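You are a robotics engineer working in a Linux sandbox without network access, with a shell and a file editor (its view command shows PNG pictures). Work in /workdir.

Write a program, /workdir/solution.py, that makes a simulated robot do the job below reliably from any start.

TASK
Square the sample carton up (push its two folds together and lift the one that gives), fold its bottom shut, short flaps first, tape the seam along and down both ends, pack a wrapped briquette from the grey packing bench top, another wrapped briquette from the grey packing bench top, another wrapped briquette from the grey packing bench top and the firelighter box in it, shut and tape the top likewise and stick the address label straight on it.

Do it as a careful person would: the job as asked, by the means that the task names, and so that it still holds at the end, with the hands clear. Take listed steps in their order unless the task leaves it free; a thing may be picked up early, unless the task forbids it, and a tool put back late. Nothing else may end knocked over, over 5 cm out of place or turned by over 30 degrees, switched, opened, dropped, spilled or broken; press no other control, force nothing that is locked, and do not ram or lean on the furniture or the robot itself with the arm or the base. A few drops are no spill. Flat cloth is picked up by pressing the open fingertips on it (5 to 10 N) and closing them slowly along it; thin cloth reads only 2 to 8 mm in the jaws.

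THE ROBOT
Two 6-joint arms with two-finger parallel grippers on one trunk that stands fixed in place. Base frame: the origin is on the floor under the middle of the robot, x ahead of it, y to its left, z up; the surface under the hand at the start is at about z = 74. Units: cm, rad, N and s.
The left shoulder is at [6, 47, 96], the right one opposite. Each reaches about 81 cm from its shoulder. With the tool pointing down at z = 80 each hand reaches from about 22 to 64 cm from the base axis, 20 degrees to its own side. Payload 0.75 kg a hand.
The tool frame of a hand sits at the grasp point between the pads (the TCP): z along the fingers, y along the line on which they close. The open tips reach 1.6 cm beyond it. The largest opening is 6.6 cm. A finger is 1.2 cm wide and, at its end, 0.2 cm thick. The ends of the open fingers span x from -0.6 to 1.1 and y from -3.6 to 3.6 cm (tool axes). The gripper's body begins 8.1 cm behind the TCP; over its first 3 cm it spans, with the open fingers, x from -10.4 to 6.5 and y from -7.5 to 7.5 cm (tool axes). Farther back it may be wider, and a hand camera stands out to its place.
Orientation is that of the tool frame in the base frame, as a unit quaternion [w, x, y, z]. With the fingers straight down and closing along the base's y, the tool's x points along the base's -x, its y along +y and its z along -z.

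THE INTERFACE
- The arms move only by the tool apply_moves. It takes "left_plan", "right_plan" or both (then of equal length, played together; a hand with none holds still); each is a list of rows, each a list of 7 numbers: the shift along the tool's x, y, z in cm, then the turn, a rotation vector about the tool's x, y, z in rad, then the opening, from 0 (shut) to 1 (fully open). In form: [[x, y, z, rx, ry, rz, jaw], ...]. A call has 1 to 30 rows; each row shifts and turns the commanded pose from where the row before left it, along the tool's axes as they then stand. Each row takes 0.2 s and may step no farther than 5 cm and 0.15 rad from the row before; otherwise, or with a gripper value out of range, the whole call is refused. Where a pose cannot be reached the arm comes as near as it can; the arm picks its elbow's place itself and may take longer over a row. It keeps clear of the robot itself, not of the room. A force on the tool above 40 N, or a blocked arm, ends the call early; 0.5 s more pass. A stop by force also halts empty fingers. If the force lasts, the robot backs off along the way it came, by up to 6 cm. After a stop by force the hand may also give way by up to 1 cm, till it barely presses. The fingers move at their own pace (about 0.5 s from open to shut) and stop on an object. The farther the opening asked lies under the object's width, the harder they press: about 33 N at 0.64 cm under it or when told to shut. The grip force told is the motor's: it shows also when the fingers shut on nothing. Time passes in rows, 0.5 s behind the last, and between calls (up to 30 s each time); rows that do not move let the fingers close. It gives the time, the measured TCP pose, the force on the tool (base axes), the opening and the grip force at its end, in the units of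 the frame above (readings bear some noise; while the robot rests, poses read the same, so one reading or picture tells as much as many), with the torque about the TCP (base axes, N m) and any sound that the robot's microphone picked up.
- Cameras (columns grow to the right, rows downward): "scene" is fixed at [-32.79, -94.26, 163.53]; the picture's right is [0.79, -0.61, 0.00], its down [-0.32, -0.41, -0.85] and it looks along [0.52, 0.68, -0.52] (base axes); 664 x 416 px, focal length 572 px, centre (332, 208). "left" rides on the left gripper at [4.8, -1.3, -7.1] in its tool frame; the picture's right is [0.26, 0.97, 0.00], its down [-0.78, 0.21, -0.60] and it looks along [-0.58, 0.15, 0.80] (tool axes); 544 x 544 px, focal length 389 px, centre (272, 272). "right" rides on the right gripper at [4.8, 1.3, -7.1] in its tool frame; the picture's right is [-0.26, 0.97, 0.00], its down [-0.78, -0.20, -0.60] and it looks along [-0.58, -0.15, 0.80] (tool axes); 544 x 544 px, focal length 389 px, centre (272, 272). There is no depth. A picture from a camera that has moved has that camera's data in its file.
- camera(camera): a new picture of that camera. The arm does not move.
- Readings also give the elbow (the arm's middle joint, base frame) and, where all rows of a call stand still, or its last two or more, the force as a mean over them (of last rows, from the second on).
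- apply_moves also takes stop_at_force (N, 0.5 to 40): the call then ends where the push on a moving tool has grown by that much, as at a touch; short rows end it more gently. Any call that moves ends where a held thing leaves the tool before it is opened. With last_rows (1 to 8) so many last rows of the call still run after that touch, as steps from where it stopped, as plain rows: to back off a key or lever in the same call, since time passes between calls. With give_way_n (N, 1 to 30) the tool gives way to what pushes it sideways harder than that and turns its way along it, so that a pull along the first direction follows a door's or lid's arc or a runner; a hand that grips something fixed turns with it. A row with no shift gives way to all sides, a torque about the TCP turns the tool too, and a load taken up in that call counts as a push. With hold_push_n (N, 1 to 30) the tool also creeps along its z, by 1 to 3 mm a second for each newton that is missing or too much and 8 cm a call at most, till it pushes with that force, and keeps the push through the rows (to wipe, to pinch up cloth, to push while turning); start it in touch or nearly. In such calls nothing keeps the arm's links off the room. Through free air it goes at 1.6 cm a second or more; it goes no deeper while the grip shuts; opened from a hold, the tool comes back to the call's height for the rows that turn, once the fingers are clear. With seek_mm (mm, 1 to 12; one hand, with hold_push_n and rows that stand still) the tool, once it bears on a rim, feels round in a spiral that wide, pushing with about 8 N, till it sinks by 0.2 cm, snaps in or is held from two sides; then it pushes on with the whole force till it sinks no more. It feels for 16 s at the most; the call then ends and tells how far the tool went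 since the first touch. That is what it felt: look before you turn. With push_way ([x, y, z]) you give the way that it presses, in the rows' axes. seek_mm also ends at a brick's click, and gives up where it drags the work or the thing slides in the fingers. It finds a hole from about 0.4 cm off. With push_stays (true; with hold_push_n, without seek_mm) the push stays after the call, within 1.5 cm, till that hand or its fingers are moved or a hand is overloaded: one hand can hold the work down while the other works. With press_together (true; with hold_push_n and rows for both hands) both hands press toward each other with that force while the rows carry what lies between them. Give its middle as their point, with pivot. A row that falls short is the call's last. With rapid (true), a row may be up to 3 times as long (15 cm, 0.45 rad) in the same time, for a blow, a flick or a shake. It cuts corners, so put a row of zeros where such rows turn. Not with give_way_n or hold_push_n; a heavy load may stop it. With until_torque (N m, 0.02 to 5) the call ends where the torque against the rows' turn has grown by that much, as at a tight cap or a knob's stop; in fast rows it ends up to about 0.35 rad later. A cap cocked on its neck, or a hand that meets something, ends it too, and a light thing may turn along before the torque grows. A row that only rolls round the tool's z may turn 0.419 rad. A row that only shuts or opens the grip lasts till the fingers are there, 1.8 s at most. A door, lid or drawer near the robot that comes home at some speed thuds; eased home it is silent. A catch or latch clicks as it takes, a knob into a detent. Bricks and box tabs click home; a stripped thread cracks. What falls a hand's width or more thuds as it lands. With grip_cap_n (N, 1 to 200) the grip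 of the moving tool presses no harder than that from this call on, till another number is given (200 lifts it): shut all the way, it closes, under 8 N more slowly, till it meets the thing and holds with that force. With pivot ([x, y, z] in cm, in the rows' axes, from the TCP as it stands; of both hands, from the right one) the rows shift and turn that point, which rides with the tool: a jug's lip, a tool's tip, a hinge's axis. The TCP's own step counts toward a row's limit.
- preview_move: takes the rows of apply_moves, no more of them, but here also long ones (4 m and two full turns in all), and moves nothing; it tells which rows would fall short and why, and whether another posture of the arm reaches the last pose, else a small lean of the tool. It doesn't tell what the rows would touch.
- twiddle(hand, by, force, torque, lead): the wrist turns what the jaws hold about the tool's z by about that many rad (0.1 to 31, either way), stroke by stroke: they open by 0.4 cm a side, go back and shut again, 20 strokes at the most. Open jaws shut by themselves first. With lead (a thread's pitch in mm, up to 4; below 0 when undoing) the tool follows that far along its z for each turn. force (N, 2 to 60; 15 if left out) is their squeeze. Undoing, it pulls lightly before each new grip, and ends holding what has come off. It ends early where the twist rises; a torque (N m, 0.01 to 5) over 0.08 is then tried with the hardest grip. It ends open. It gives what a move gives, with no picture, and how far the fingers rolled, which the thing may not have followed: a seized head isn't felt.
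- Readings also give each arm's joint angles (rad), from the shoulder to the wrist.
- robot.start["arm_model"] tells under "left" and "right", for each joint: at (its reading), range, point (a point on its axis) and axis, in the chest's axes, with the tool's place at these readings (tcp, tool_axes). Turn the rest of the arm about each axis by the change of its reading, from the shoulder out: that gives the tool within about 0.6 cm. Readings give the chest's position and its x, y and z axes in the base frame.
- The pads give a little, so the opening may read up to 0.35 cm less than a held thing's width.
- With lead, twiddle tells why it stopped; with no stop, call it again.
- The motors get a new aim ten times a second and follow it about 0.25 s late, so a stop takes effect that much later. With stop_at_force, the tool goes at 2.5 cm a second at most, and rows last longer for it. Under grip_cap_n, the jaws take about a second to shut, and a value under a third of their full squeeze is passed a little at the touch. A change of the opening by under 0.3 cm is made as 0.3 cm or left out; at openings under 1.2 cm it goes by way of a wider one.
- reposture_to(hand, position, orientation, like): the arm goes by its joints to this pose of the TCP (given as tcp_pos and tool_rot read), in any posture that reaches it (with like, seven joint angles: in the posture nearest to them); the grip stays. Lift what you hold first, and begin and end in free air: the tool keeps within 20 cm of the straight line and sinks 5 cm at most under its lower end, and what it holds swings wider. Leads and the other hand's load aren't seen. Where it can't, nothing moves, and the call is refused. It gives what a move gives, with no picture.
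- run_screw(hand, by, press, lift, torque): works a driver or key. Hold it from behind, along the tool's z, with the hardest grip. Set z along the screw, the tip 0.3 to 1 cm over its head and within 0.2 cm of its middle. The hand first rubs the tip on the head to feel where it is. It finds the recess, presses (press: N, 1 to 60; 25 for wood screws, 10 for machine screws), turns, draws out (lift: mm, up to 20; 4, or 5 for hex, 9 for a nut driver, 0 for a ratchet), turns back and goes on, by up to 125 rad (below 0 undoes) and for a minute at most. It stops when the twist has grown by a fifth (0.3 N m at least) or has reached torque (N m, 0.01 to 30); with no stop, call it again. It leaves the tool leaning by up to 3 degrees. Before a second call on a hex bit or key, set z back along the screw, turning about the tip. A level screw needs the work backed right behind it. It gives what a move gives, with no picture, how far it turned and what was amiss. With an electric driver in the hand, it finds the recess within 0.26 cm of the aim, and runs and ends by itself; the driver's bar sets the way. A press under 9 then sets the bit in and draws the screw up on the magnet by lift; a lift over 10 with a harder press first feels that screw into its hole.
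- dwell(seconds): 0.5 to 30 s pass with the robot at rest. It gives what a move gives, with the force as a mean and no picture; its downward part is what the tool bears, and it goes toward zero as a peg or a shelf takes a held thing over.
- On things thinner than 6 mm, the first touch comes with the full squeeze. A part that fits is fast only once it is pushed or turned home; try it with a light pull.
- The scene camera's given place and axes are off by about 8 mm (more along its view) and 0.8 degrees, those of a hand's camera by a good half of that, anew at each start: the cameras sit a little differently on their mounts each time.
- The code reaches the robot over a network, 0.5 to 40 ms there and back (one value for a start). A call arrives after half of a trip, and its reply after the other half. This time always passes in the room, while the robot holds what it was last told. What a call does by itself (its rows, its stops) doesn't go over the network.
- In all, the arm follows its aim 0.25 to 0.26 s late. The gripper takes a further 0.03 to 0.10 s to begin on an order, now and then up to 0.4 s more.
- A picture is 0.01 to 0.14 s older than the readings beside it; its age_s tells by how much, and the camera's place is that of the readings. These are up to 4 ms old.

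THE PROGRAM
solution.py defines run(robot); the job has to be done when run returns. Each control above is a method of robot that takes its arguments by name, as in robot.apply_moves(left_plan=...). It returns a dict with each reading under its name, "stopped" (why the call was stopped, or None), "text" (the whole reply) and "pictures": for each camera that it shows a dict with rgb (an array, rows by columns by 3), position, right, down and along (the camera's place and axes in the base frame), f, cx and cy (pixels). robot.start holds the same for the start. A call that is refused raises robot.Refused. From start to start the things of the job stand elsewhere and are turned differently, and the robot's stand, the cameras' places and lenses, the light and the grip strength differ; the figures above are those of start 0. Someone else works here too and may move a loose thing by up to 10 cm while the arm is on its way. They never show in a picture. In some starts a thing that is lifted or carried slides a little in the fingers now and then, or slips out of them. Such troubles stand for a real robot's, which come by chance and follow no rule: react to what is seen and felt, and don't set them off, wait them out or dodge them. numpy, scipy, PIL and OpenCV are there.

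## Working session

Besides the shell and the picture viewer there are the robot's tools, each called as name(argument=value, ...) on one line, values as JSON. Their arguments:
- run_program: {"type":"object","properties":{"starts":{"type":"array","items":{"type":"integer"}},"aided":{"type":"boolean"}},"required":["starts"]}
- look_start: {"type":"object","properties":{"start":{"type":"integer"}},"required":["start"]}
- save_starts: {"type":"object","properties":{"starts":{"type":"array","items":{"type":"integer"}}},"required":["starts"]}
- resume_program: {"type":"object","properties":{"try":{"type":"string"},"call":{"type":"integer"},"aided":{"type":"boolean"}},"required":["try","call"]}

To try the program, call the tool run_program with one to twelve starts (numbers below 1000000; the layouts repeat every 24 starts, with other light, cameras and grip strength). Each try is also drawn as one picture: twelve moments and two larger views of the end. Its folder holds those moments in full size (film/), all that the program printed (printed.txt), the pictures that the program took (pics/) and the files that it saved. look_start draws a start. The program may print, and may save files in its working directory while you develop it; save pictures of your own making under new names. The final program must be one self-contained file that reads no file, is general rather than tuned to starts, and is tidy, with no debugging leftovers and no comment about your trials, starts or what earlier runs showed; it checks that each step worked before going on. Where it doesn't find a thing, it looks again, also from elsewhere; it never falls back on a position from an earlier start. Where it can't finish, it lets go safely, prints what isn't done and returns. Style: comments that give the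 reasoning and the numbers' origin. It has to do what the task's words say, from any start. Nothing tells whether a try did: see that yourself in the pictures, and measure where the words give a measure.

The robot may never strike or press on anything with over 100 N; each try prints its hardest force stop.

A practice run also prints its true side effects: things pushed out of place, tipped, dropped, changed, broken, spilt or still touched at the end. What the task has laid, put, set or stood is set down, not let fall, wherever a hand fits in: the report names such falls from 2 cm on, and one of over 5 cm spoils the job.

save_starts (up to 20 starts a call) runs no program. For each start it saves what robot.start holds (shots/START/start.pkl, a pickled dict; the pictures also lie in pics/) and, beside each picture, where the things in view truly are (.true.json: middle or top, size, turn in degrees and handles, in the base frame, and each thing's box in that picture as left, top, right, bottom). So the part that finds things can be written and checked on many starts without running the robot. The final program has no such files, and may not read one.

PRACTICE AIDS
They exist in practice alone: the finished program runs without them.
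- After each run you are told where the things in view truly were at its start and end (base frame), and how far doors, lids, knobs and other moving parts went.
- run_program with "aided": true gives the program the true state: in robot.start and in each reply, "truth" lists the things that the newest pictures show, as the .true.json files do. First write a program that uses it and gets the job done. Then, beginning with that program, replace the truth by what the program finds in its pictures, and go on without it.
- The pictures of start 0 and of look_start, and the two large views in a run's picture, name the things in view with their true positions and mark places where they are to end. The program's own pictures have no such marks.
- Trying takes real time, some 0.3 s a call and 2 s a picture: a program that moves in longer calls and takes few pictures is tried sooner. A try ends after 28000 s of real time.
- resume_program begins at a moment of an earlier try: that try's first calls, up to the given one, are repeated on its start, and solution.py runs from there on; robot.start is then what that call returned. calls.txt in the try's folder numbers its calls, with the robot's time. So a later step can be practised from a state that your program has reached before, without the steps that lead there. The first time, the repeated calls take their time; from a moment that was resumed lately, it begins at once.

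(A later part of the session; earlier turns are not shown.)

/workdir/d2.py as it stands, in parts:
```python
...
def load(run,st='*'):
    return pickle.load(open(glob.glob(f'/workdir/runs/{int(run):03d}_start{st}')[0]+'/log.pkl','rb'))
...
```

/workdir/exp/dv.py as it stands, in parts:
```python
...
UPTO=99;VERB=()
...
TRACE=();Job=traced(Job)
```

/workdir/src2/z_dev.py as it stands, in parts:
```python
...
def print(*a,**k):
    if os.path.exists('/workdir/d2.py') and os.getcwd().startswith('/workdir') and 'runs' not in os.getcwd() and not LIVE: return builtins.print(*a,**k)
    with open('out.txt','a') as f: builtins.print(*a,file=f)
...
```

View /workdir/tmp/a.png

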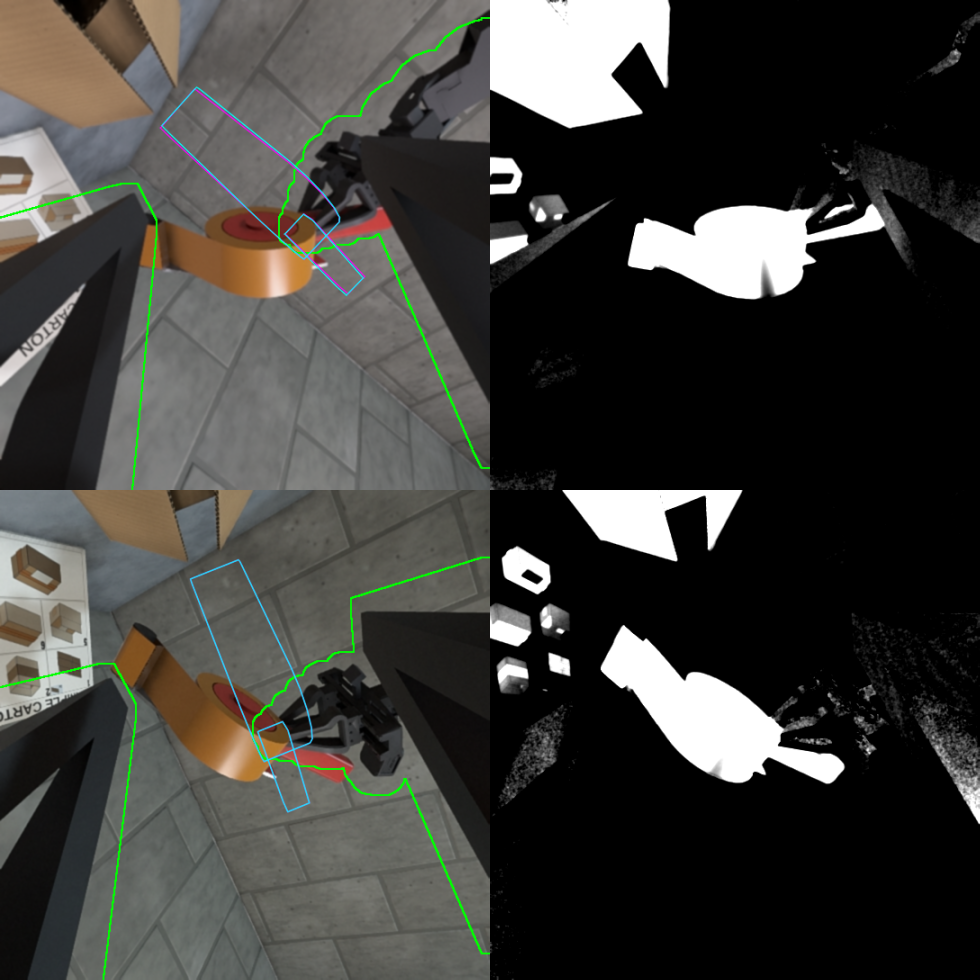

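View /workdir/runs/091_start129/film/08_666s.png

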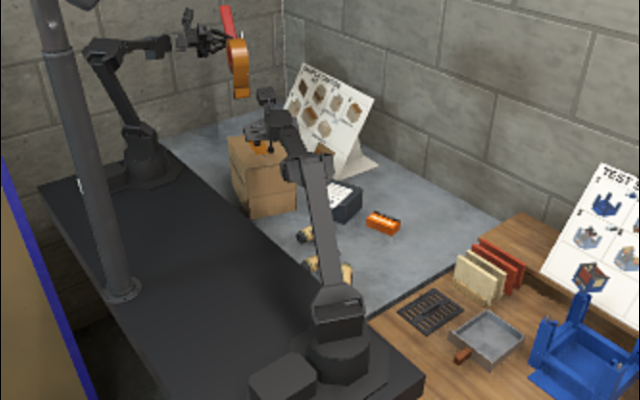

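```bash
cd /workdir && cat > tmp/gf.py <<'EOF'
exec(open('/workdir/d2.py').read())
import re
for run in map(int,sys.argv[1:]):
  for d in sorted(glob.glob(f'runs/{run:03d}_start*')):
    st=d.split('start')[1];T=open(d+'/out.txt').read();L=load(run,st)
    F=[r['left_gripper_force'] for n,name,r in L['log'] if (L['states'][n].get('held') or {}).get('left',[0])[0]=='tape gun' and r['left_gripper_force']>5]
    if F: print(run,st,'F %.1f'%np.median(F),'SWUNG' if 'has turned' in T or 'does not sit' in T else '',[m[1] for m in re.finditer(r'in hand \[.*?\] \[\S+ (\S+)',T)],re.findall(r'tape gun (\[.*?\])',T)[:1])
EOF
./py tmp/gf.py 78 81 91; grep -n "" runs/091_start141/out.txt | sed -n '/== 15/,$p' | cut -c1-220 | grep -v heard | head -50
```

```text
78 74 F 31.0  ['0.9', '1.9', '0.9', '1.1'] ['[37.0 49.0 31.9]']
78 78 F 33.0  ['0.3', '0.5', '0.2', '0.4'] ['[33.1 39.8 21.5]']
78 79 F 27.0  ['0.8', '0.9', '0.7', '0.5', '0.4'] ['[44.7 70.4 8.8]']
78 81 F 32.0  ['0.2', '0.8', '0.3', '1.0', '0.1', '-6.9'] ['[25.7 65.0 -8.4]']
78 86 F 33.0  ['-2.7', '-1.6', '0.1', '0.6', '0.6'] ['[26.7 48.8 10.1]']
78 87 F 33.0  ['-1.1', '-0.1', '0.4', '0.9', '0.2'] ['[27.7 58.4 9.8]']
78 89 F 29.0  ['-0.8', '0.2', '0.1', '-0.1'] ['[31.1 47.3 10.5]']
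78 90 F 33.0  ['0.6', '0.9', '0.5', '0.5'] ['[26.9 43.4 10.1]']
78 93 F 32.9  ['-0.9', '3.4', '-0.1', '0.3', '-0.7', '-0.3'] ['[44.6 68.6 -5.3]']
78 94 F 32.1  ['0.9', '1.2', '0.8', '1.1'] ['[26.0 58.4 10.1]']
81 100 F 33.0  ['-1.9', '-1.3', '0.6', '0.8'] ['[25.4 48.6 11.7]']
81 101 F 26.0 SWUNG [] ['[36.4 48.8 23.5]']
81 103 F 29.0  ['-0.2', '-0.2', '0.1', '-0.3'] ['[44.4 70.3 8.8]']
81 104 F 33.0  ['-4.0', '-3.3'] ['[27.9 45.9 18.2]']
81 105 F 33.1  [] ['[25.6 64.9 -8.5]']
81 110 F 27.0  ['-2.7', '-1.6', '0.4', '-0.1'] ['[26.5 48.7 10.0]']
81 116 F 25.0  ['-4.0', '1.4', '-0.2', '-0.7'] ['[37.5 49.4 10.2]']
81 117 F 33.0  ['-0.6', '4.1'] ['[44.6 68.6 -5.2]']
81 96 F 32.9  ['0.6', '0.6', '0.4', '0.3'] ['[38.4 67.0 21.4]']
81 97 F 33.0  ['0.3', '0.5', '-0.1', '-0.2'] ['[38.7 49.2 30.1]']
81 99 F 32.8  ['-3.0', '-2.4', '-0.7', '-0.3'] ['[29.9 49.2 11.1]']
91 120 F 22.0 SWUNG ['-1.5', '-0.4', '-1.5'] ['[38.3 67.1 21.6]']
91 127 F 33.0  ['-0.3', '1.0', '-0.0', '0.2'] ['[44.5 70.3 9.0]']
91 129 F 33.0  ['-0.3', '0.2', '0.0', '0.1'] ['[25.7 64.9 -8.4]']
91 135 F 31.0  ['-3.4', '-1.7', '0.6', '0.0'] ['[27.6 58.5 9.8]']
91 137 F 32.9  [] ['[31.1 47.2 10.6]']
91 141 F 20.0 SWUNG ['-1.2', '-0.5', '-1.7', '-1.7', '-1.7'] ['[44.7 68.5 -5.3]']
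95:== 15 tape the top @702 t=1583.8
96:  #705 carton [33.4 22.0 67.7] 88 [90 90 90 92] sh 0.75 err [0.2 -0.1 0.0 -0.1] true 89 [90 90 90 90]
97:   in hand [0.3 0.5 0.5] [0.0 -1.7 1.8]
106:#740 l [ 58.6  56.  136.3] d [ -4.5  20.2 -26.7] r55.9 F [-4. -1. -3.] g 2.44  {'left hand out of reach, approached as far as the arm can': "row 12 (row 12: the arm can't take that pose from this posture; short by 0.
107:#741 reposture left [-0.01 -0.03  0.    0.11 -0.3  -0.15  0.15]
108:  #749 tape gun [45.7 68.4 -4.0] err [-0.1 0.1 0.0]
109:  #755 carton [33.4 22.1 68.0] 88 [90 90 90 93] sh 0.75 err [0.1 -0.0 0.0 0.2] true 89 [90 90 90 90]
110:  !! #767  < wrapped tape>
111:Trying to tape the top: the tape is not all along the seam and down both ends.
112:#768 reposture left [ 0.    0.01  0.    0.01 -0.   -0.    0.  ]
113:#769 reposture right [ 0.    0.02  0.    0.01 -0.   -0.    0.  ]
114:  #775 carton [33.4 22.0 68.0] 88 [90 90 90 93] sh 0.74 err [0.1 -0.0 0.0 0.3] true 89 [90 90 90 90]
115:  #778 tape gun [45.7 68.4 -4.0] err [-0.1 0.1 0.0]
116:   in hand [0.3 0.7 0.6] [0.0 -1.7 2.4]
125:#816 l [50.6 67.8 77.9] d [-0.2  1.9  3.5] r32.9 F [-4. -3. -1.] g 2.26 stopped in row 20 (left hand): the held thing left the tool; the commanded pose is now the 
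126:  !! #816  < wrapped return_gun put follow go go play>
127:Trying to put the tape gun back: stopped in row 20 (left hand): the held thing left the tool; the commanded pose is now the measured one.
128:#817 reposture left [ 0.    0.02  0.    0.01 -0.   -0.    0.  ]
129:#818 reposture right [ 0.    0.02  0.    0.01 -0.    0.    0.  ]
130:  !! #819  < wrapped return_gun put follow begin travel>
131:Trying to put the tape gun back: the left arm finds no clear way.
132:#820 reposture left [ 0.    0.02  0.    0.01 -0.   -0.    0.  ]
133:#821 reposture right [ 0.    0.02  0.    0.01 -0.    0.    0.  ]
134:  !! #821  < wrapped return_gun put follow begin travel>
135:Trying to put the tape gun back: the left arm finds no clear way.
136:#822 reposture left [ 0.    0.02  0.    0.01 -0.   -0.    0.  ]
137:#823 reposture right [ 0.    0.02  0.    0.01 -0.    0.    0.  ]
138:  #826 carton [33.4 22.0 67.6] 88 [90 90 90 93] sh 0.74 err [0.1 -0.1 0.0 -0.1] true 89 [90 90 90 90]
139:  !! #826  < wrapped tape look begin travel>
140:Trying to tape the top: the left arm finds no clear way.
141:#827 reposture left [ 0.    0.02  0.    0.01 -0.   -0.    0.  ]
142:#828 reposture right [ 0.    0.02  0.    0.01 -0.    0.    0.  ]
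143:  #831 carton [33.4 22.0 67.7] 88 [90 90 90 93] sh 0.73 err [0.1 -0.1 0.0 -0.0] true 89 [90 90 90 90]
144:  !! #832  < wrapped tape take_gun begin travel>
145:Trying to tape the top: the left arm finds no clear way.
146:#833 reposture left [ 0.    0.02  0.    0.01 -0.   -0.    0.  ]
147:#834 reposture right [0.   0.01 0.   0.01 0.   0.   0.  ]
148:GAVE UP
149:  !! #834  < wrapped return_gun put follow begin travel>
150:Trying to gun: the left arm finds no clear way.
151:#835 reposture left [ 0.    0.02  0.    0.01 -0.   -0.    0.  ]
152:#836 reposture right [0.   0.01 0.   0.01 0.   0.   0.  ]
153:  !! #836  < wrapped return_gun put follow begin travel>
154:Trying to gun: the left arm finds no clear way.
155:#837 reposture left [ 0.    0.02  0.    0.01 -0.   -0.    0.  ]
156:#838 reposture right [0.   0.01 0.   0.01 0.   0.   0.  ]
157:  !! #838  < wrapped return_gun put follow begin travel>
158:Trying to gun: the left arm finds no clear way.
159:#839 reposture left [ 0.    0.02  0.    0.01 -0.   -0.    0.  ]
160:#840 reposture right [0.   0.01 0.   0.01 0.   0.   0.  ]
```

```bash
cd /workdir && cat tapes.py; ./py tapes.py 91; sed -n '/== 5/,/== 7/p;/== 14/,/#816/p' runs/091_start141/out.txt | cut -c1-150 | grep -v reposture
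```

```text
# tapes.py RUN [starts glob]: every tape check of a batch, unfolded
exec(open('/workdir/d2.py').read())
import re
def unfolded(V,lid,res=.09):
    u,v=np.meshgrid(np.arange(-21.3,21.3,res),np.arange(7,-7,-res));P=lid@np.stack([np.clip(u,-11.3,11.3),v,-np.maximum(abs(u)-11.3,0)],-1)
    ims=[cv2.remap(w.rgb,np.float32(w.project(P)),None,cv2.INTER_LINEAR) for w in V];im=np.where((u<0)[...,None],*ims)
    for m in (u<-11.3,(u>=-11.3)&(u<0),(u>=0)&(u<11.3),u>=11.3): im[m]/=np.percentile(im[m],97)
    im=np.uint8(255*np.clip(im,0,1)**.8)
    for x in range(-20,21):
        c=int((np.sign(x)*(abs(x)+.3*(abs(x)>10))+21.3)/res);im[-(12 if abs(x) in(0,11,16) else 4):,c]=(0,0,255)
    im[len(im)//2,::12]=(0,0,255);return im
def stats(V,lid):
    o='';across=vec(-.9,-.3,.3,.9,-6,-5,5,6)[:,None,None]*Y
    for v,line in ((V[0],-11.3*X-np.outer(np.linspace(1.2,3.5,6),Z)),(V[0],np.outer(np.linspace(-10,10,20),X)),(V[1],np.outer(np.linspace(-10,10,20),X)),(V[1],11.3*X-np.outer(np.linspace(1.2,3.5,6),Z))):
        t=v.tones();u=np.float32(v.project(lid@(line+across)))
        for c in t[:2]: w=cv2.remap(np.float32(c),u,None,1);d=w[:4].mean(0)-np.median(w[4:]);o+=' %.2f'%np.percentile(d,20)
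        o+=' |'
    return o
ims=[];lab=[];run=int(sys.argv[1])
for st,P in batch(run,*sys.argv[2:]):
    N=[p['n'] for p,S in P];T=open(f'runs/{run:03d}_start{st}/out.txt').read()
    for m in re.finditer(r'#(\d+) carton[^\n]*\n(== 7 |== 16 |  !! #\d+  < wrapped tape>)',T):
        k=N.index(int(m[1]));k0=k-2*(P[k-2][0]['cam']=='left' and P[k-3][0]['cam']=='right' and not P[k-3][1]['held']);V=[pv(*x) for x in P[k0-1:k0+1]];lid=unplain(P[min(k+1,len(P)-1)][1]['carton']).lid
        if os.environ.get('S'): print(st,m[1],stats(V,lid))
        ims.append(unfolded(V,lid));lab.append(f'{st} {m[1]} {m[2][2:5]} {taped(V,lid)}')
sheet(ims,3,labels=lab)
== 5 tack the bottom shut @244 t=528.5
  #250 carton [34.2 20.8 67.2] 90 [54 86 50 82] sh 0.72 err [0.2 0.0 0.0 0.2] true 88 [53 97 53 98]
  #253 tape gun [44.7 68.5 -5.3] err [-0.1 0.0 -0.3]
  !! #264  < wrapped tack take_gun>
Trying to tack the bottom shut: the tape gun has turned in the fingers.
  #278 carton [34.2 20.9 67.2] 90 [54 86 49 82] sh 0.72 err [0.2 0.1 0.0 0.2] true 88 [53 97 53 98]
  #281 tape gun [44.8 68.5 -4.3] err [-0.1 0.2 -0.3]
   in hand [0.3 0.9 0.3] [0.0 -1.2 3.0]
#297 l [ 34.5  24.1 110.6] d [-0.1  0.1 -0.6] r1.0 F [1. 1. 4.] g 2.18  {'heard': 'rip'}
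#298 l [ 37.6  31.4 110.4] d [-0.1  0.   0.1] r0.1 F [ 1. -2.  5.] g 2.18  {'heard': 'rip, rip'}
#299 l [ 44.4  47.6 102.8] d [-0.1  0.2 -0. ] r1.2 F [-2. -2. -3.] g 2.18  {'heard': 'rip'}
#300 l [44.4 47.6 97.6] d [-0.2 -0.1 -0.2] r0.7 F [ 4.  6. -4.] g 2.18  {'heard': 'rip'}
#302 l [44.3 47.4 95.4] d [-0.3  0.  -0.2] r0.5 F [ 2.  6. -1.] g 2.22  {'heard': 'rip'}
#308 l [ 41.2  40.  103.5] d [-0.1 -0.1 -0.1] r0.7 F [ 5.  3. -6.] g 2.33  {'heard': 'snap'}
  #314 carton [34.1 20.8 67.1] 89 [90 86 90 82] sh 0.81 err [0.2 -0.0 0.0 -0.1] true 88 [91 97 91 98]
== 6 tape the bottom @314 t=683.1
  #317 carton [34.1 20.8 67.0] 89 [90 86 90 82] sh 0.83 err [0.2 -0.1 0.0 -0.2] true 88 [91 97 91 98]
   in hand [0.3 0.3 -0.0] [0.0 -0.5 1.1]
#332 l [ 23.4  -2.2 103.6] d [ 1.4  0.8 -0.7] r4.3 F [-1. -5. -8.] g 2.52  {'heard': 'rip'}
#334 l [ 28.9  10.7 110.8] d [-0.1 -0.1  0.5] r2.4 F [-0. -1. 13.] g 2.18  {'heard': 'rip'}
#335 l [ 36.3  28.2 111.3] d [-0.1  0.2 -0. ] r0.9 F [ 1. -3.  3.] g 2.18  {'heard': 'rip, rip, rip, rip, rip'}
#336 l [ 37.6  31.3 111.4] d [-0.1 -0.  -0.1] r1.3 F [ 3. -3.  3.] g 2.18  {'heard': 'rip'}
#338 l [44.5 47.3 98.7] d [-0.1 -0.2 -0.3] r1.6 F [ 4.  5. -6.] g 2.41  {'heard': 'rip'}
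#339 l [44.4 47.1 97.6] d [-0.1 -0.1 -0.1] r0.9 F [ 2.  5. -2.] g 2.44  {'heard': 'rip'}
#345 l [ 41.5  40.5 105.1] d [-0.1 -0.4 -0.4] r1.4 F [ 4.  1. -6.] g 2.44  {'heard': 'snap'}
  #356 tape gun [45.1 68.3 -4.0] err [-0.1 0.1 0.0]
  #362 carton [34.1 20.9 67.2] 90 [90 86 90 81] sh 0.75 err [0.2 -0.0 0.0 0.2] true 88 [90 97 91 98]
== 7 turn the carton over and open its top @362 t=813.2
== 14 tack the top shut @661 t=1492.4
  #667 carton [33.4 22.1 68.0] 88 [51 90 54 92] sh 0.73 err [0.1 -0.0 0.0 0.2] true 89 [52 88 53 88]
  #670 tape gun [45.1 68.4 -4.0] err [-0.1 0.2 0.0]
   in hand [0.3 0.8 0.6] [0.0 -1.7 2.8]
#686 l [ 33.7  25.4 103.3] d [-0.2  0.3 -0.5] r0.6 F [ 2. -1.  4.] g 2.18  {'heard': 'rip'}
#687 l [ 36.6  32.7 103.3] d [-0.1  0.2  0.1] r0.9 F [-0. -1.  6.] g 2.18  {'heard': 'rip, rip'}
#688 l [43.2 49.  95.6] d [-0.   0.5 -0. ] r1.5 F [-1. -2. -2.] g 2.18  {'heard': 'rip'}
#689 l [43.2 49.  90.4] d [-0.1  0.3 -0. ] r1.0 F [ 2.  5. -3.] g 2.22  {'heard': 'rip'}
#690 l [43.3 49.2 89.3] d [-0.1  0.1 -0.2] r0.2 F [ 2.  3. -1.] g 2.26  {'heard': 'rip'}
#696 l [40.5 42.4 96.4] d [-0.2  0.2 -0.1] r1.1 F [ 4.  3. -8.] g 2.33  {'heard': 'snap'}
  #702 carton [33.4 22.0 67.7] 88 [90 90 90 92] sh 0.75 err [0.2 -0.1 0.0 -0.0] true 89 [90 90 90 90]
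== 15 tape the top @702 t=1583.8
  #705 carton [33.4 22.0 67.7] 88 [90 90 90 92] sh 0.75 err [0.2 -0.1 0.0 -0.1] true 89 [90 90 90 90]
   in hand [0.3 0.5 0.5] [0.0 -1.7 1.8]
#717 l [22.8 -1.3 91.8] d [ 0.3  0.6 -0.5] r1.8 F [-2. -6. -6.] g 2.29  {'heard': 'rip'}
#720 l [23.1 -0.7 96.3] d [ 1.1  1.  -0.7] r3.8 F [-2. -6. -7.] g 2.59  {'heard': 'rip, rip, snap, rip'}
#722 l [ 28.4  12.4 103.5] d [0.  0.2 0.9] r2.3 F [ 1. -1. 14.] g 2.18  {'heard': 'snap, rip'}
#723 l [ 35.4  29.4 104.4] d [-0.2  0.4  0. ] r0.6 F [ 1. -2.  3.] g 2.18  {'heard': 'rip, rip, rip, rip'}
#724 l [ 37.   33.1 104.4] d [-0.3  0.4 -0. ] r0.8 F [ 2. -3.  1.] g 2.18  {'heard': 'rip'}
#726 l [43.6 49.3 91.7] d [-0.1 -0.1  0.1] r1.8 F [ 2.  4. -4.] g 2.37  {'heard': 'rip'}
#727 l [43.6 49.2 90.6] d [-0.3 -0.1 -0.1] r0.9 F [ 0.  4. -1.] g 2.44  {'heard': 'rip'}
#737 l [ 43.7  49.6 107.3] d [-0.2  0.1 -0.2] r0.6 F [ 1. -0. -8.] g 2.44  {'heard': 'snap'}
#740 l [ 58.6  56.  136.3] d [ -4.5  20.2 -26.7] r55.9 F [-4. -1. -3.] g 2.44  {'left hand out of reach, approached as far as the arm can': "row 12 (r
  #749 tape gun [45.7 68.4 -4.0] err [-0.1 0.1 0.0]
  #755 carton [33.4 22.1 68.0] 88 [90 90 90 93] sh 0.75 err [0.1 -0.0 0.0 0.2] true 89 [90 90 90 90]
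  !! #767  < wrapped tape>
Trying to tape the top: the tape is not all along the seam and down both ends.
  #775 carton [33.4 22.0 68.0] 88 [90 90 90 93] sh 0.74 err [0.1 -0.0 0.0 0.3] true 89 [90 90 90 90]
  #778 tape gun [45.7 68.4 -4.0] err [-0.1 0.1 0.0]
   in hand [0.3 0.7 0.6] [0.0 -1.7 2.4]
#797 l [22.9 -1.3 91.9] d [ 0.3  0.5 -0.6] r2.0 F [-2. -4. -6.] g 2.26  {'heard': 'rip'}
#798 l [23.1 -0.8 96.4] d [ 0.5  0.6 -1. ] r2.9 F [-3. -4. -7.] g 2.37  {'heard': 'rip'}
#800 l [ 28.4  12.3 103.6] d [-0.   0.1  0.2] r1.7 F [ 0. -2.  9.] g 2.18  {'heard': 'snap, rip'}
#801 l [ 35.5  30.  103.8] d [-0.1  0.1 -0.1] r0.6 F [ 1. -3.  2.] g 2.18  {'heard': 'rip, rip, rip, rip, rip'}
#802 l [ 36.8  33.1 103.8] d [-0.1  0.  -0.2] r0.4 F [ 2. -3.  3.] g 2.18  {'heard': 'rip'}
#804 l [43.4 49.4 91.1] d [-0.1 -0.1 -0.3] r0.9 F [ 2.  4. -5.] g 2.26  {'heard': 'rip'}
#805 l [43.3 49.3 90. ] d [-0.2 -0.1 -0.3] r0.5 F [-0.  4. -1.] g 2.29  {'heard': 'rip'}
#810 l [40.9 43.2 96.9] d [-0.3 -0.2 -0.4] r1.1 F [ 4.  2. -8.] g 2.37  {'heard': 'snap'}
#816 l [50.6 67.8 77.9] d [-0.2  1.9  3.5] r32.9 F [-4. -3. -1.] g 2.26 stopped in row 20 (left hand): the held thing left the tool; the commanded pos
```

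View /workdir/tmp/a.png

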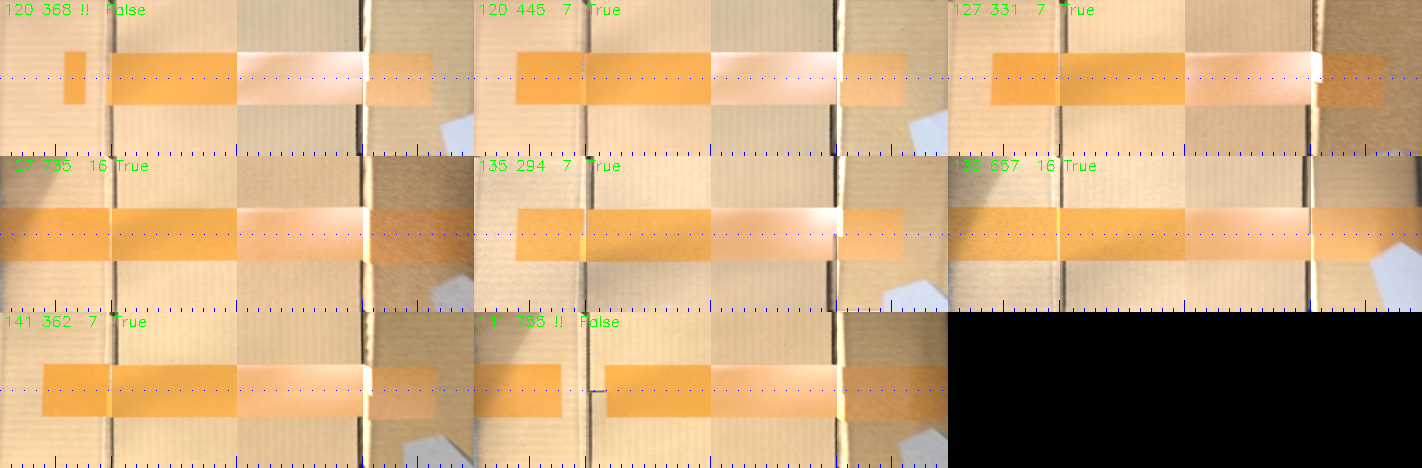

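```bash
cd /workdir && cat > exp/o.py <<'EOF'
ATTEMPTS=1;UPTO=7;TRACE=(6,)
def fine(a,b,n): return [tuple(np.array(a)+(np.array(b)-a)*t) for t in np.arange(1,n+1)/n]
L=STRIP[1]
STRIP=(STRIP[0],(L[0],*fine(L[0],L[1],2),*fine(L[1],L[2],3),*fine(L[2],L[3],4),*L[4:]),STRIP[2])
EOF
./m 91:120 321
```

```text
(no output)
```

resume_program(try="091_start120", call=321, aided=true)

```text
start 120: the program ran to its end; ended at 870 s after 113 calls; force stops 0; side effects: none; picture: runs/093_start120/film.png
truly, at the start (base frame, cm): wrapped briquette middle [32.6, -2.4, 75.9], turned -4.0 degrees; sample carton inside top [33.7, 42.7, 81.8], turned -61.0 degrees; firelighter box middle [48.8, -8.9, 75.5], turned 163.0 degrees; address label middle [54.8, 13.0, 81.5], turned -128.0 degrees; ash pan middle [49.8, -48.0, 75.8], turned -90.0 degrees; sample carton left wall middle [35.9, 48.0, 74.8], turned to 2.0 degrees (shut 90.0, open 0.0); sample carton left bottom flap middle [28.5, 43.8, 74.8], turned to 0.0 degrees (shut 90.0, open 0.0); sample carton front bottom flap middle [29.8, 40.6, 74.2], turned to 0.0 degrees (shut 90.0, open 0.0); sample carton left top flap middle [43.3, 52.1, 74.8], turned to 0.0 degrees (shut 90.0, open 0.0); sample carton front top flap middle [45.4, 49.2, 74.2], turned to 0.0 degrees (shut 90.0, open 0.0); stove frame middle [60.3, -66.0, 81.5], turned -90.0 degrees; sample carton back wall middle [44.9, 31.8, 75.1], turned to 178.0 degrees (shut 90.0, open 0.0); sample carton back bottom flap middle [37.1, 27.5, 75.1], turned to 0.0 degrees (shut 90.0, open 0.0); sample carton back top flap middle [52.7, 36.1, 75.1], turned to 0.0 degrees (shut 90.0, open 0.0); grate middle [49.0, -33.2, 74.8], turned 0.0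 degrees; narrow clay tile middle [61.9, -35.5, 79.0], turned -90.0 degrees
truly, at the end (base frame, cm): sample carton middle [28.5, 28.0, 86.6], turned -120.0 degrees; wrapped briquette middle [32.7, -9.8, 75.9], turned 2.0 degrees; sample carton inside top [35.2, 24.2, 91.1], turned -120.0 degrees; wrapped briquette middle [38.8, -17.4, 75.9], turned 178.0 degrees; wrapped briquette middle [32.6, -2.4, 75.9], turned -4.0 degrees; firelighter box middle [53.7, -13.6, 75.5], turned 166.0 degrees; address label middle [54.8, 13.0, 81.5], turned -128.0 degrees; sample carton left bottom flap middle [38.7, 30.5, 90.9], turned to 96.6 degrees (shut 90.0, open 0.0); sample carton front bottom flap middle [31.8, 26.1, 91.7], turned to 90.4 degrees (shut 90.0, open 0.0); sample carton left wall middle [40.7, 33.7, 86.6], turned to 88.6 degrees (shut 90.0, open 0.0); sample carton back bottom flap middle [38.4, 22.0, 91.7], turned to 90.7 degrees (shut 90.0, open 0.0); sample carton right bottom flap middle [31.5, 17.6, 90.7], turned to 98.7 degrees (shut 90.0, open 0.0); sample carton back wall middle [41.7, 20.1, 86.6], turned to 91.4 degrees (shut 90.0, open 0.0); sample carton left top flap middle [40.7, 33.7, 78.2], turned to 0.0 degrees (shut 90.0, open 0.0); sample carton front top flap middle [28.5, 28.0, 77.8], turned to 0.8 degrees (shut 90.0, open 0.0); sample carton right wall middle [29.5, 14.3, 86.6], turned to 88.6 degrees (shut 90.0, open 0.0)
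truly, parts that move: sample carton left wall turns from 90 (shut) to 0 (open) degrees: 2 at the start, 2 to 135 on the way, 88.6 at the end; sample carton left bottom flap turns from 90 (shut) to 0 (open) degrees: 0 at the start, 0 to 172 on the way, 96.6 at the end; sample carton front bottom flap turns from 90 (shut) to 0 (open) degrees: 0 at the start, -1.5 to 90.6 on the way, 90.4 at the end; sample carton left top flap turns from 90 (shut) to 0 (open) degrees: 0 at the start, 0 to 0 on the way, 0 at the end; sample carton front top flap turns from 90 (shut) to 0 (open) degrees: 0 at the start, -0.9 to 3.8 on the way, 0.8 at the end; sample carton back wall turns from 90 (shut) to 0 (open) degrees: 178 at the start, 45 to 178 on the way, 91.4 at the end; sample carton back bottom flap turns from 90 (shut) to 0 (open) degrees: 0 at the start, -1.5 to 90.7 on the way, 90.7 at the end; sample carton back top flap turns from 90 (shut) to 0 (open) degrees: 0 at the start, -2 to 3.5 on the way, 1 at the end
```

```bash
cd /workdir && grep -v "heard\|reposture" runs/093_*/out.txt | cut -c1-170
```

```text
== 6 tape the bottom @321 t=715.2
  #324 carton [34.5 24.0 60.0] 90 [90 84 90 87] sh 0.82 err [-0.6 -0.0 0.0 -0.3] true 89 [91 97 91 99]
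   in hand [0.0 0.2 -0.0] [0.0 -0.3 0.6]
#334 [7.7 3.7][0 4] roller [10.6 -0.5 3.0] tilt 28 inh [-0.4 0.1 7.8] C [0.3 -0.5 -0.0 0.2][91 97 91 99] F [-1 -1 -2] g2.31 
#336 [-0.3 4.1][0 4] roller [2.8 -0.3 3.9] tilt 18 inh [-0.4 0.0 7.9] C [0.3 -0.5 -0.0 0.2][91 97 91 99] F [-0 -1 -6] g2.31 
#339 [-13.2 5.0][0 4] roller [-10.7 -0.3 6.0] tilt -12 inh [-0.4 0.1 7.6] C [0.3 -0.5 -0.0 0.2][91 97 91 99] F [2 2 -5] g2.31 
#341 [-14.8 4.0][0 4] roller [-14.5 -0.4 4.1] tilt -35 inh [-0.1 -0.5 0.2] C [0.3 -0.5 -0.0 0.2][90 97 91 nan] F [4 0 -3] g2.17 
#343 [-14.3 -6.1][0 4] roller [-13.9 -0.3 -5.9] tilt -35 inh [-0.0 -0.1 0.6] C [0.3 -0.5 -0.0 0.2][90 97 91 99] F [-0 -0 -2] g2.17 
#345 [-12.5 -6.1][0 4] roller [-12.1 -0.4 -6.2] tilt -36 inh [-0.0 -0.1 0.7] C [0.3 -0.5 -0.0 0.2][90 97 91 99] F [-4 -0 -6] g2.17 
#347 [-12.0 -5.5][7 4] roller [-12.2 -0.4 -6.8] tilt -33 inh [0.4 0.3 -5.9] C [0.3 -0.5 -0.0 0.2][90 97 91 99] F [-6 -2 -5] g2.27 
#349 [-11.6 -5.5][7 4] roller [-12.1 -0.3 -7.4] tilt -32 inh [0.5 0.3 -7.7] C [0.3 -0.5 -0.0 0.2][90 97 91 99] F [-9 -1 -6] g2.34 
#351 [-11.6 -5.5][7 4] roller [-12.1 -0.2 -7.3] tilt -32 inh [0.4 0.3 -7.4] C [0.3 -0.5 -0.0 0.2][90 97 91 99] F [-8 -1 -6] g2.34 
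#353 [-11.5 -0.9][7 4] roller [-12.2 -0.6 -2.9] tilt -31 inh [0.4 -0.2 -8.7] C [0.3 -0.5 -0.0 0.2][90 97 91 nan] F [-5 -0 -8] g2.34 rip
#355 [-11.8 -1.2][3 4] roller [-12.2 -0.6 -2.8] tilt -31 inh [0.4 -0.4 -8.7] C [0.3 -0.5 -0.0 0.2][90 97 91 nan] F [-0 0 -6] g2.34 
#357 [-12.2 -1.5][0 4] roller [-12.1 -0.4 -2.4] tilt -33 inh [0.1 -0.2 -2.7] C [0.3 -0.5 -0.0 0.2][90 97 91 nan] F [-1 0 -5] g2.20 
#359 [-12.3 -0.5][0 4] roller [-12.1 -0.4 -0.9] tilt -30 inh [0.0 -0.1 -1.0] C [0.3 -0.5 -0.0 0.2][90 97 91 nan] F [-5 -1 -7] g2.17 
#361 [-12.3 0.6][0 4] roller [-12.0 -0.5 0.2] tilt -25 inh [-0.0 -0.3 -1.0] C [0.3 -0.5 -0.0 0.2][90 97 91 nan] F [-2 -2 -6] g2.17 
#363 [-12.4 1.6][0 4] roller [-12.1 -0.5 1.3] tilt -20 inh [-0.0 -0.3 -0.9] C [0.3 -0.5 -0.0 0.2][90 97 91 nan] F [-5 -2 -6] g2.17 
#365 [-11.6 1.6][0 4] roller [-11.4 -0.4 1.3] tilt -14 inh [0.1 0.1 -1.0] C [0.3 -0.5 -0.0 0.2][90 97 91 nan] F [-4 -2 -4] g2.17 
#367 [-10.7 1.5][0 4] roller [-10.3 -0.4 1.1] tilt -8 inh [0.1 0.4 -0.6] C [0.3 -0.5 -0.0 0.2][90 97 91 99] F [-4 -2 -5] g2.17 
#369 [-9.8 1.4][1 4] roller [-9.3 -0.5 1.0] tilt -2 inh [-0.0 -0.3 -0.6] C [0.3 -0.5 -0.0 0.2][90 97 91 99] F [-3 -2 -5] g2.17 
#371 [-8.9 1.4][1 4] roller [-8.2 -0.5 1.0] tilt 4 inh [0.0 -0.0 -0.4] C [0.3 -0.5 -0.0 0.2][90 97 91 99] F [-2 -1 -4] g2.17 
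#373 [-8.9 0.1][1 4] roller [-8.2 -0.4 0.4] tilt 4 inh [0.1 0.4 -0.3] C [0.3 -0.5 -0.0 0.2][90 97 91 99] F [-1 -0 2] g2.17 rip
#375 [-9.1 0.0][1 -4] roller [-8.0 -0.6 0.4] tilt 3 inh [0.0 0.3 0.5] C [0.3 -0.5 -0.0 0.2][90 97 91 99] F [-2 -0 10] g2.17 
#377 [-9.1 0.4][1 -4] roller [-8.0 -0.4 0.4] tilt 4 inh [-0.0 0.0 0.4] C [0.3 -0.5 -0.0 0.2][90 97 91 99] F [-1 -1 1] g2.17 
#379 [-9.1 0.4][1 -4] roller [-8.0 -0.2 0.3] tilt 4 inh [0.1 0.6 0.2] C [0.3 -0.5 -0.0 0.2][90 97 91 99] F [-1 -1 0] g2.17 
#382 [10.5 0.4][2 -4] roller [10.8 -0.4 0.3] tilt 15 inh [0.1 0.3 -0.1] C [0.3 -0.5 -0.0 0.1][90 97 91 99] F [-3 2 4] g2.17 rip, rip, rip, rip, riprip
#384 [14.0 0.4][2 2] roller [15.1 -0.0 -0.4] tilt 16 inh [0.1 0.7 0.1] C [0.3 -0.5 -0.0 0.1][90 97 91 99] F [-2 1 -4] g2.17 
#386 [14.8 0.9][1 4] roller [15.7 -0.3 0.5] tilt 29 inh [0.1 0.5 0.2] C [0.3 -0.5 -0.0 0.2][90 97 91 99] F [-2 2 -4] g2.17 
#388 [14.3 1.1][1 4] roller [14.9 -0.3 0.7] tilt 71 inh [0.2 1.0 0.3] C [0.3 -0.5 -0.0 0.2][90 97 91 99] F [-1 0 -4] g2.17 
#390 [14.0 -2.4][0 2] roller [14.1 -0.2 -2.8] tilt 74 inh [0.1 0.7 0.3] C [0.3 -0.5 -0.0 0.2][90 97 91 99] F [0 -1 -3] g2.17 
#392 [12.8 -2.4][0 2] roller [13.3 -0.2 -3.0] tilt 74 inh [0.1 0.6 0.1] C [0.3 -0.5 -0.0 0.2][90 97 91 99] F [5 -1 -7] g2.17 
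#394 [12.6 -1.9][-6 2] roller [13.5 -0.2 -3.8] tilt 71 inh [-0.1 0.7 4.9] C [0.3 -0.5 -0.0 0.2][90 97 91 99] F [7 -1 -6] g2.27 rip
#396 [12.5 -3.0][-6 2] roller [13.4 -0.2 -4.9] tilt 71 inh [-0.2 0.9 6.0] C [0.3 -0.5 -0.0 0.2][90 97 91 99] F [5 0 -1] g2.31 
#398 [12.5 -3.2][-6 2] roller [13.3 -0.3 -5.2] tilt 70 inh [-0.3 0.4 6.7] C [0.3 -0.5 -0.0 0.2][90 97 91 99] F [5 0 -2] g2.31 
#400 [12.2 -3.2][-3 4] roller [13.4 -0.3 -4.8] tilt 49 inh [-0.3 0.5 7.0] C [0.3 -0.5 -0.0 0.2][90 97 91 99] F [4 -2 -7] g2.34 rip
#402 [12.1 -3.2][-3 4] roller [13.5 -0.3 -4.7] tilt 47 inh [-0.3 0.5 7.1] C [0.3 -0.5 -0.0 0.2][90 97 91 99] F [5 -1 -6] g2.34 
#404 [12.1 -3.3][-3 4] roller [13.4 -0.1 -4.6] tilt 44 inh [-0.2 1.0 7.0] C [0.3 -0.5 -0.0 0.2][90 97 91 99] F [4 -2 -6] g2.34 
#406 [12.1 -3.3][-3 4] roller [13.5 -0.2 -4.5] tilt 41 inh [-0.3 0.6 6.9] C [0.3 -0.5 -0.0 0.2][90 97 91 99] F [4 -2 -6] g2.34 
#408 [12.0 -3.3][-3 4] roller [13.6 -0.3 -4.4] tilt 37 inh [-0.2 0.7 7.0] C [0.3 -0.5 -0.0 0.2][90 97 91 99] F [5 -2 -6] g2.34 
#410 [12.0 -3.4][-3 4] roller [13.8 -0.4 -4.4] tilt 35 inh [-0.3 0.4 7.2] C [0.3 -0.5 -0.0 0.2][90 97 91 99] F [4 -3 -7] g2.34 snap
#412 [16.0 -5.3][0 4] roller [18.1 -0.4 -6.5] tilt 39 inh [-0.2 0.6 6.8] C [0.3 -0.5 -0.0 0.2][90 97 91 99] F [-3 1 -3] g2.34 
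#414 [20.0 9.6][0 4] roller [22.3 -0.3 8.1] tilt 38 inh [-0.2 0.9 7.2] C [0.3 -0.5 -0.0 0.2][90 97 91 99] F [1 -0 -6] g2.34 
#416 l [ 44.9  57.2 133. ] d [10.8  4.1 -9.6] r55.3 F [-4. -2. -6.] g 2.17  {'left hand out of reach, approached as far as the arm can': "row 21 (row 21: the arm can't ta
  #424 tape gun [38.5 66.7 20.7] err [-0.6 0.1 -0.3]
  #430 carton [34.5 24.1 60.3] 90 [90 84 90 87] sh 0.79 err [-0.6 0.0 0.0 0.1] true 89 [90 97 91 99]
END 434 869.7
```

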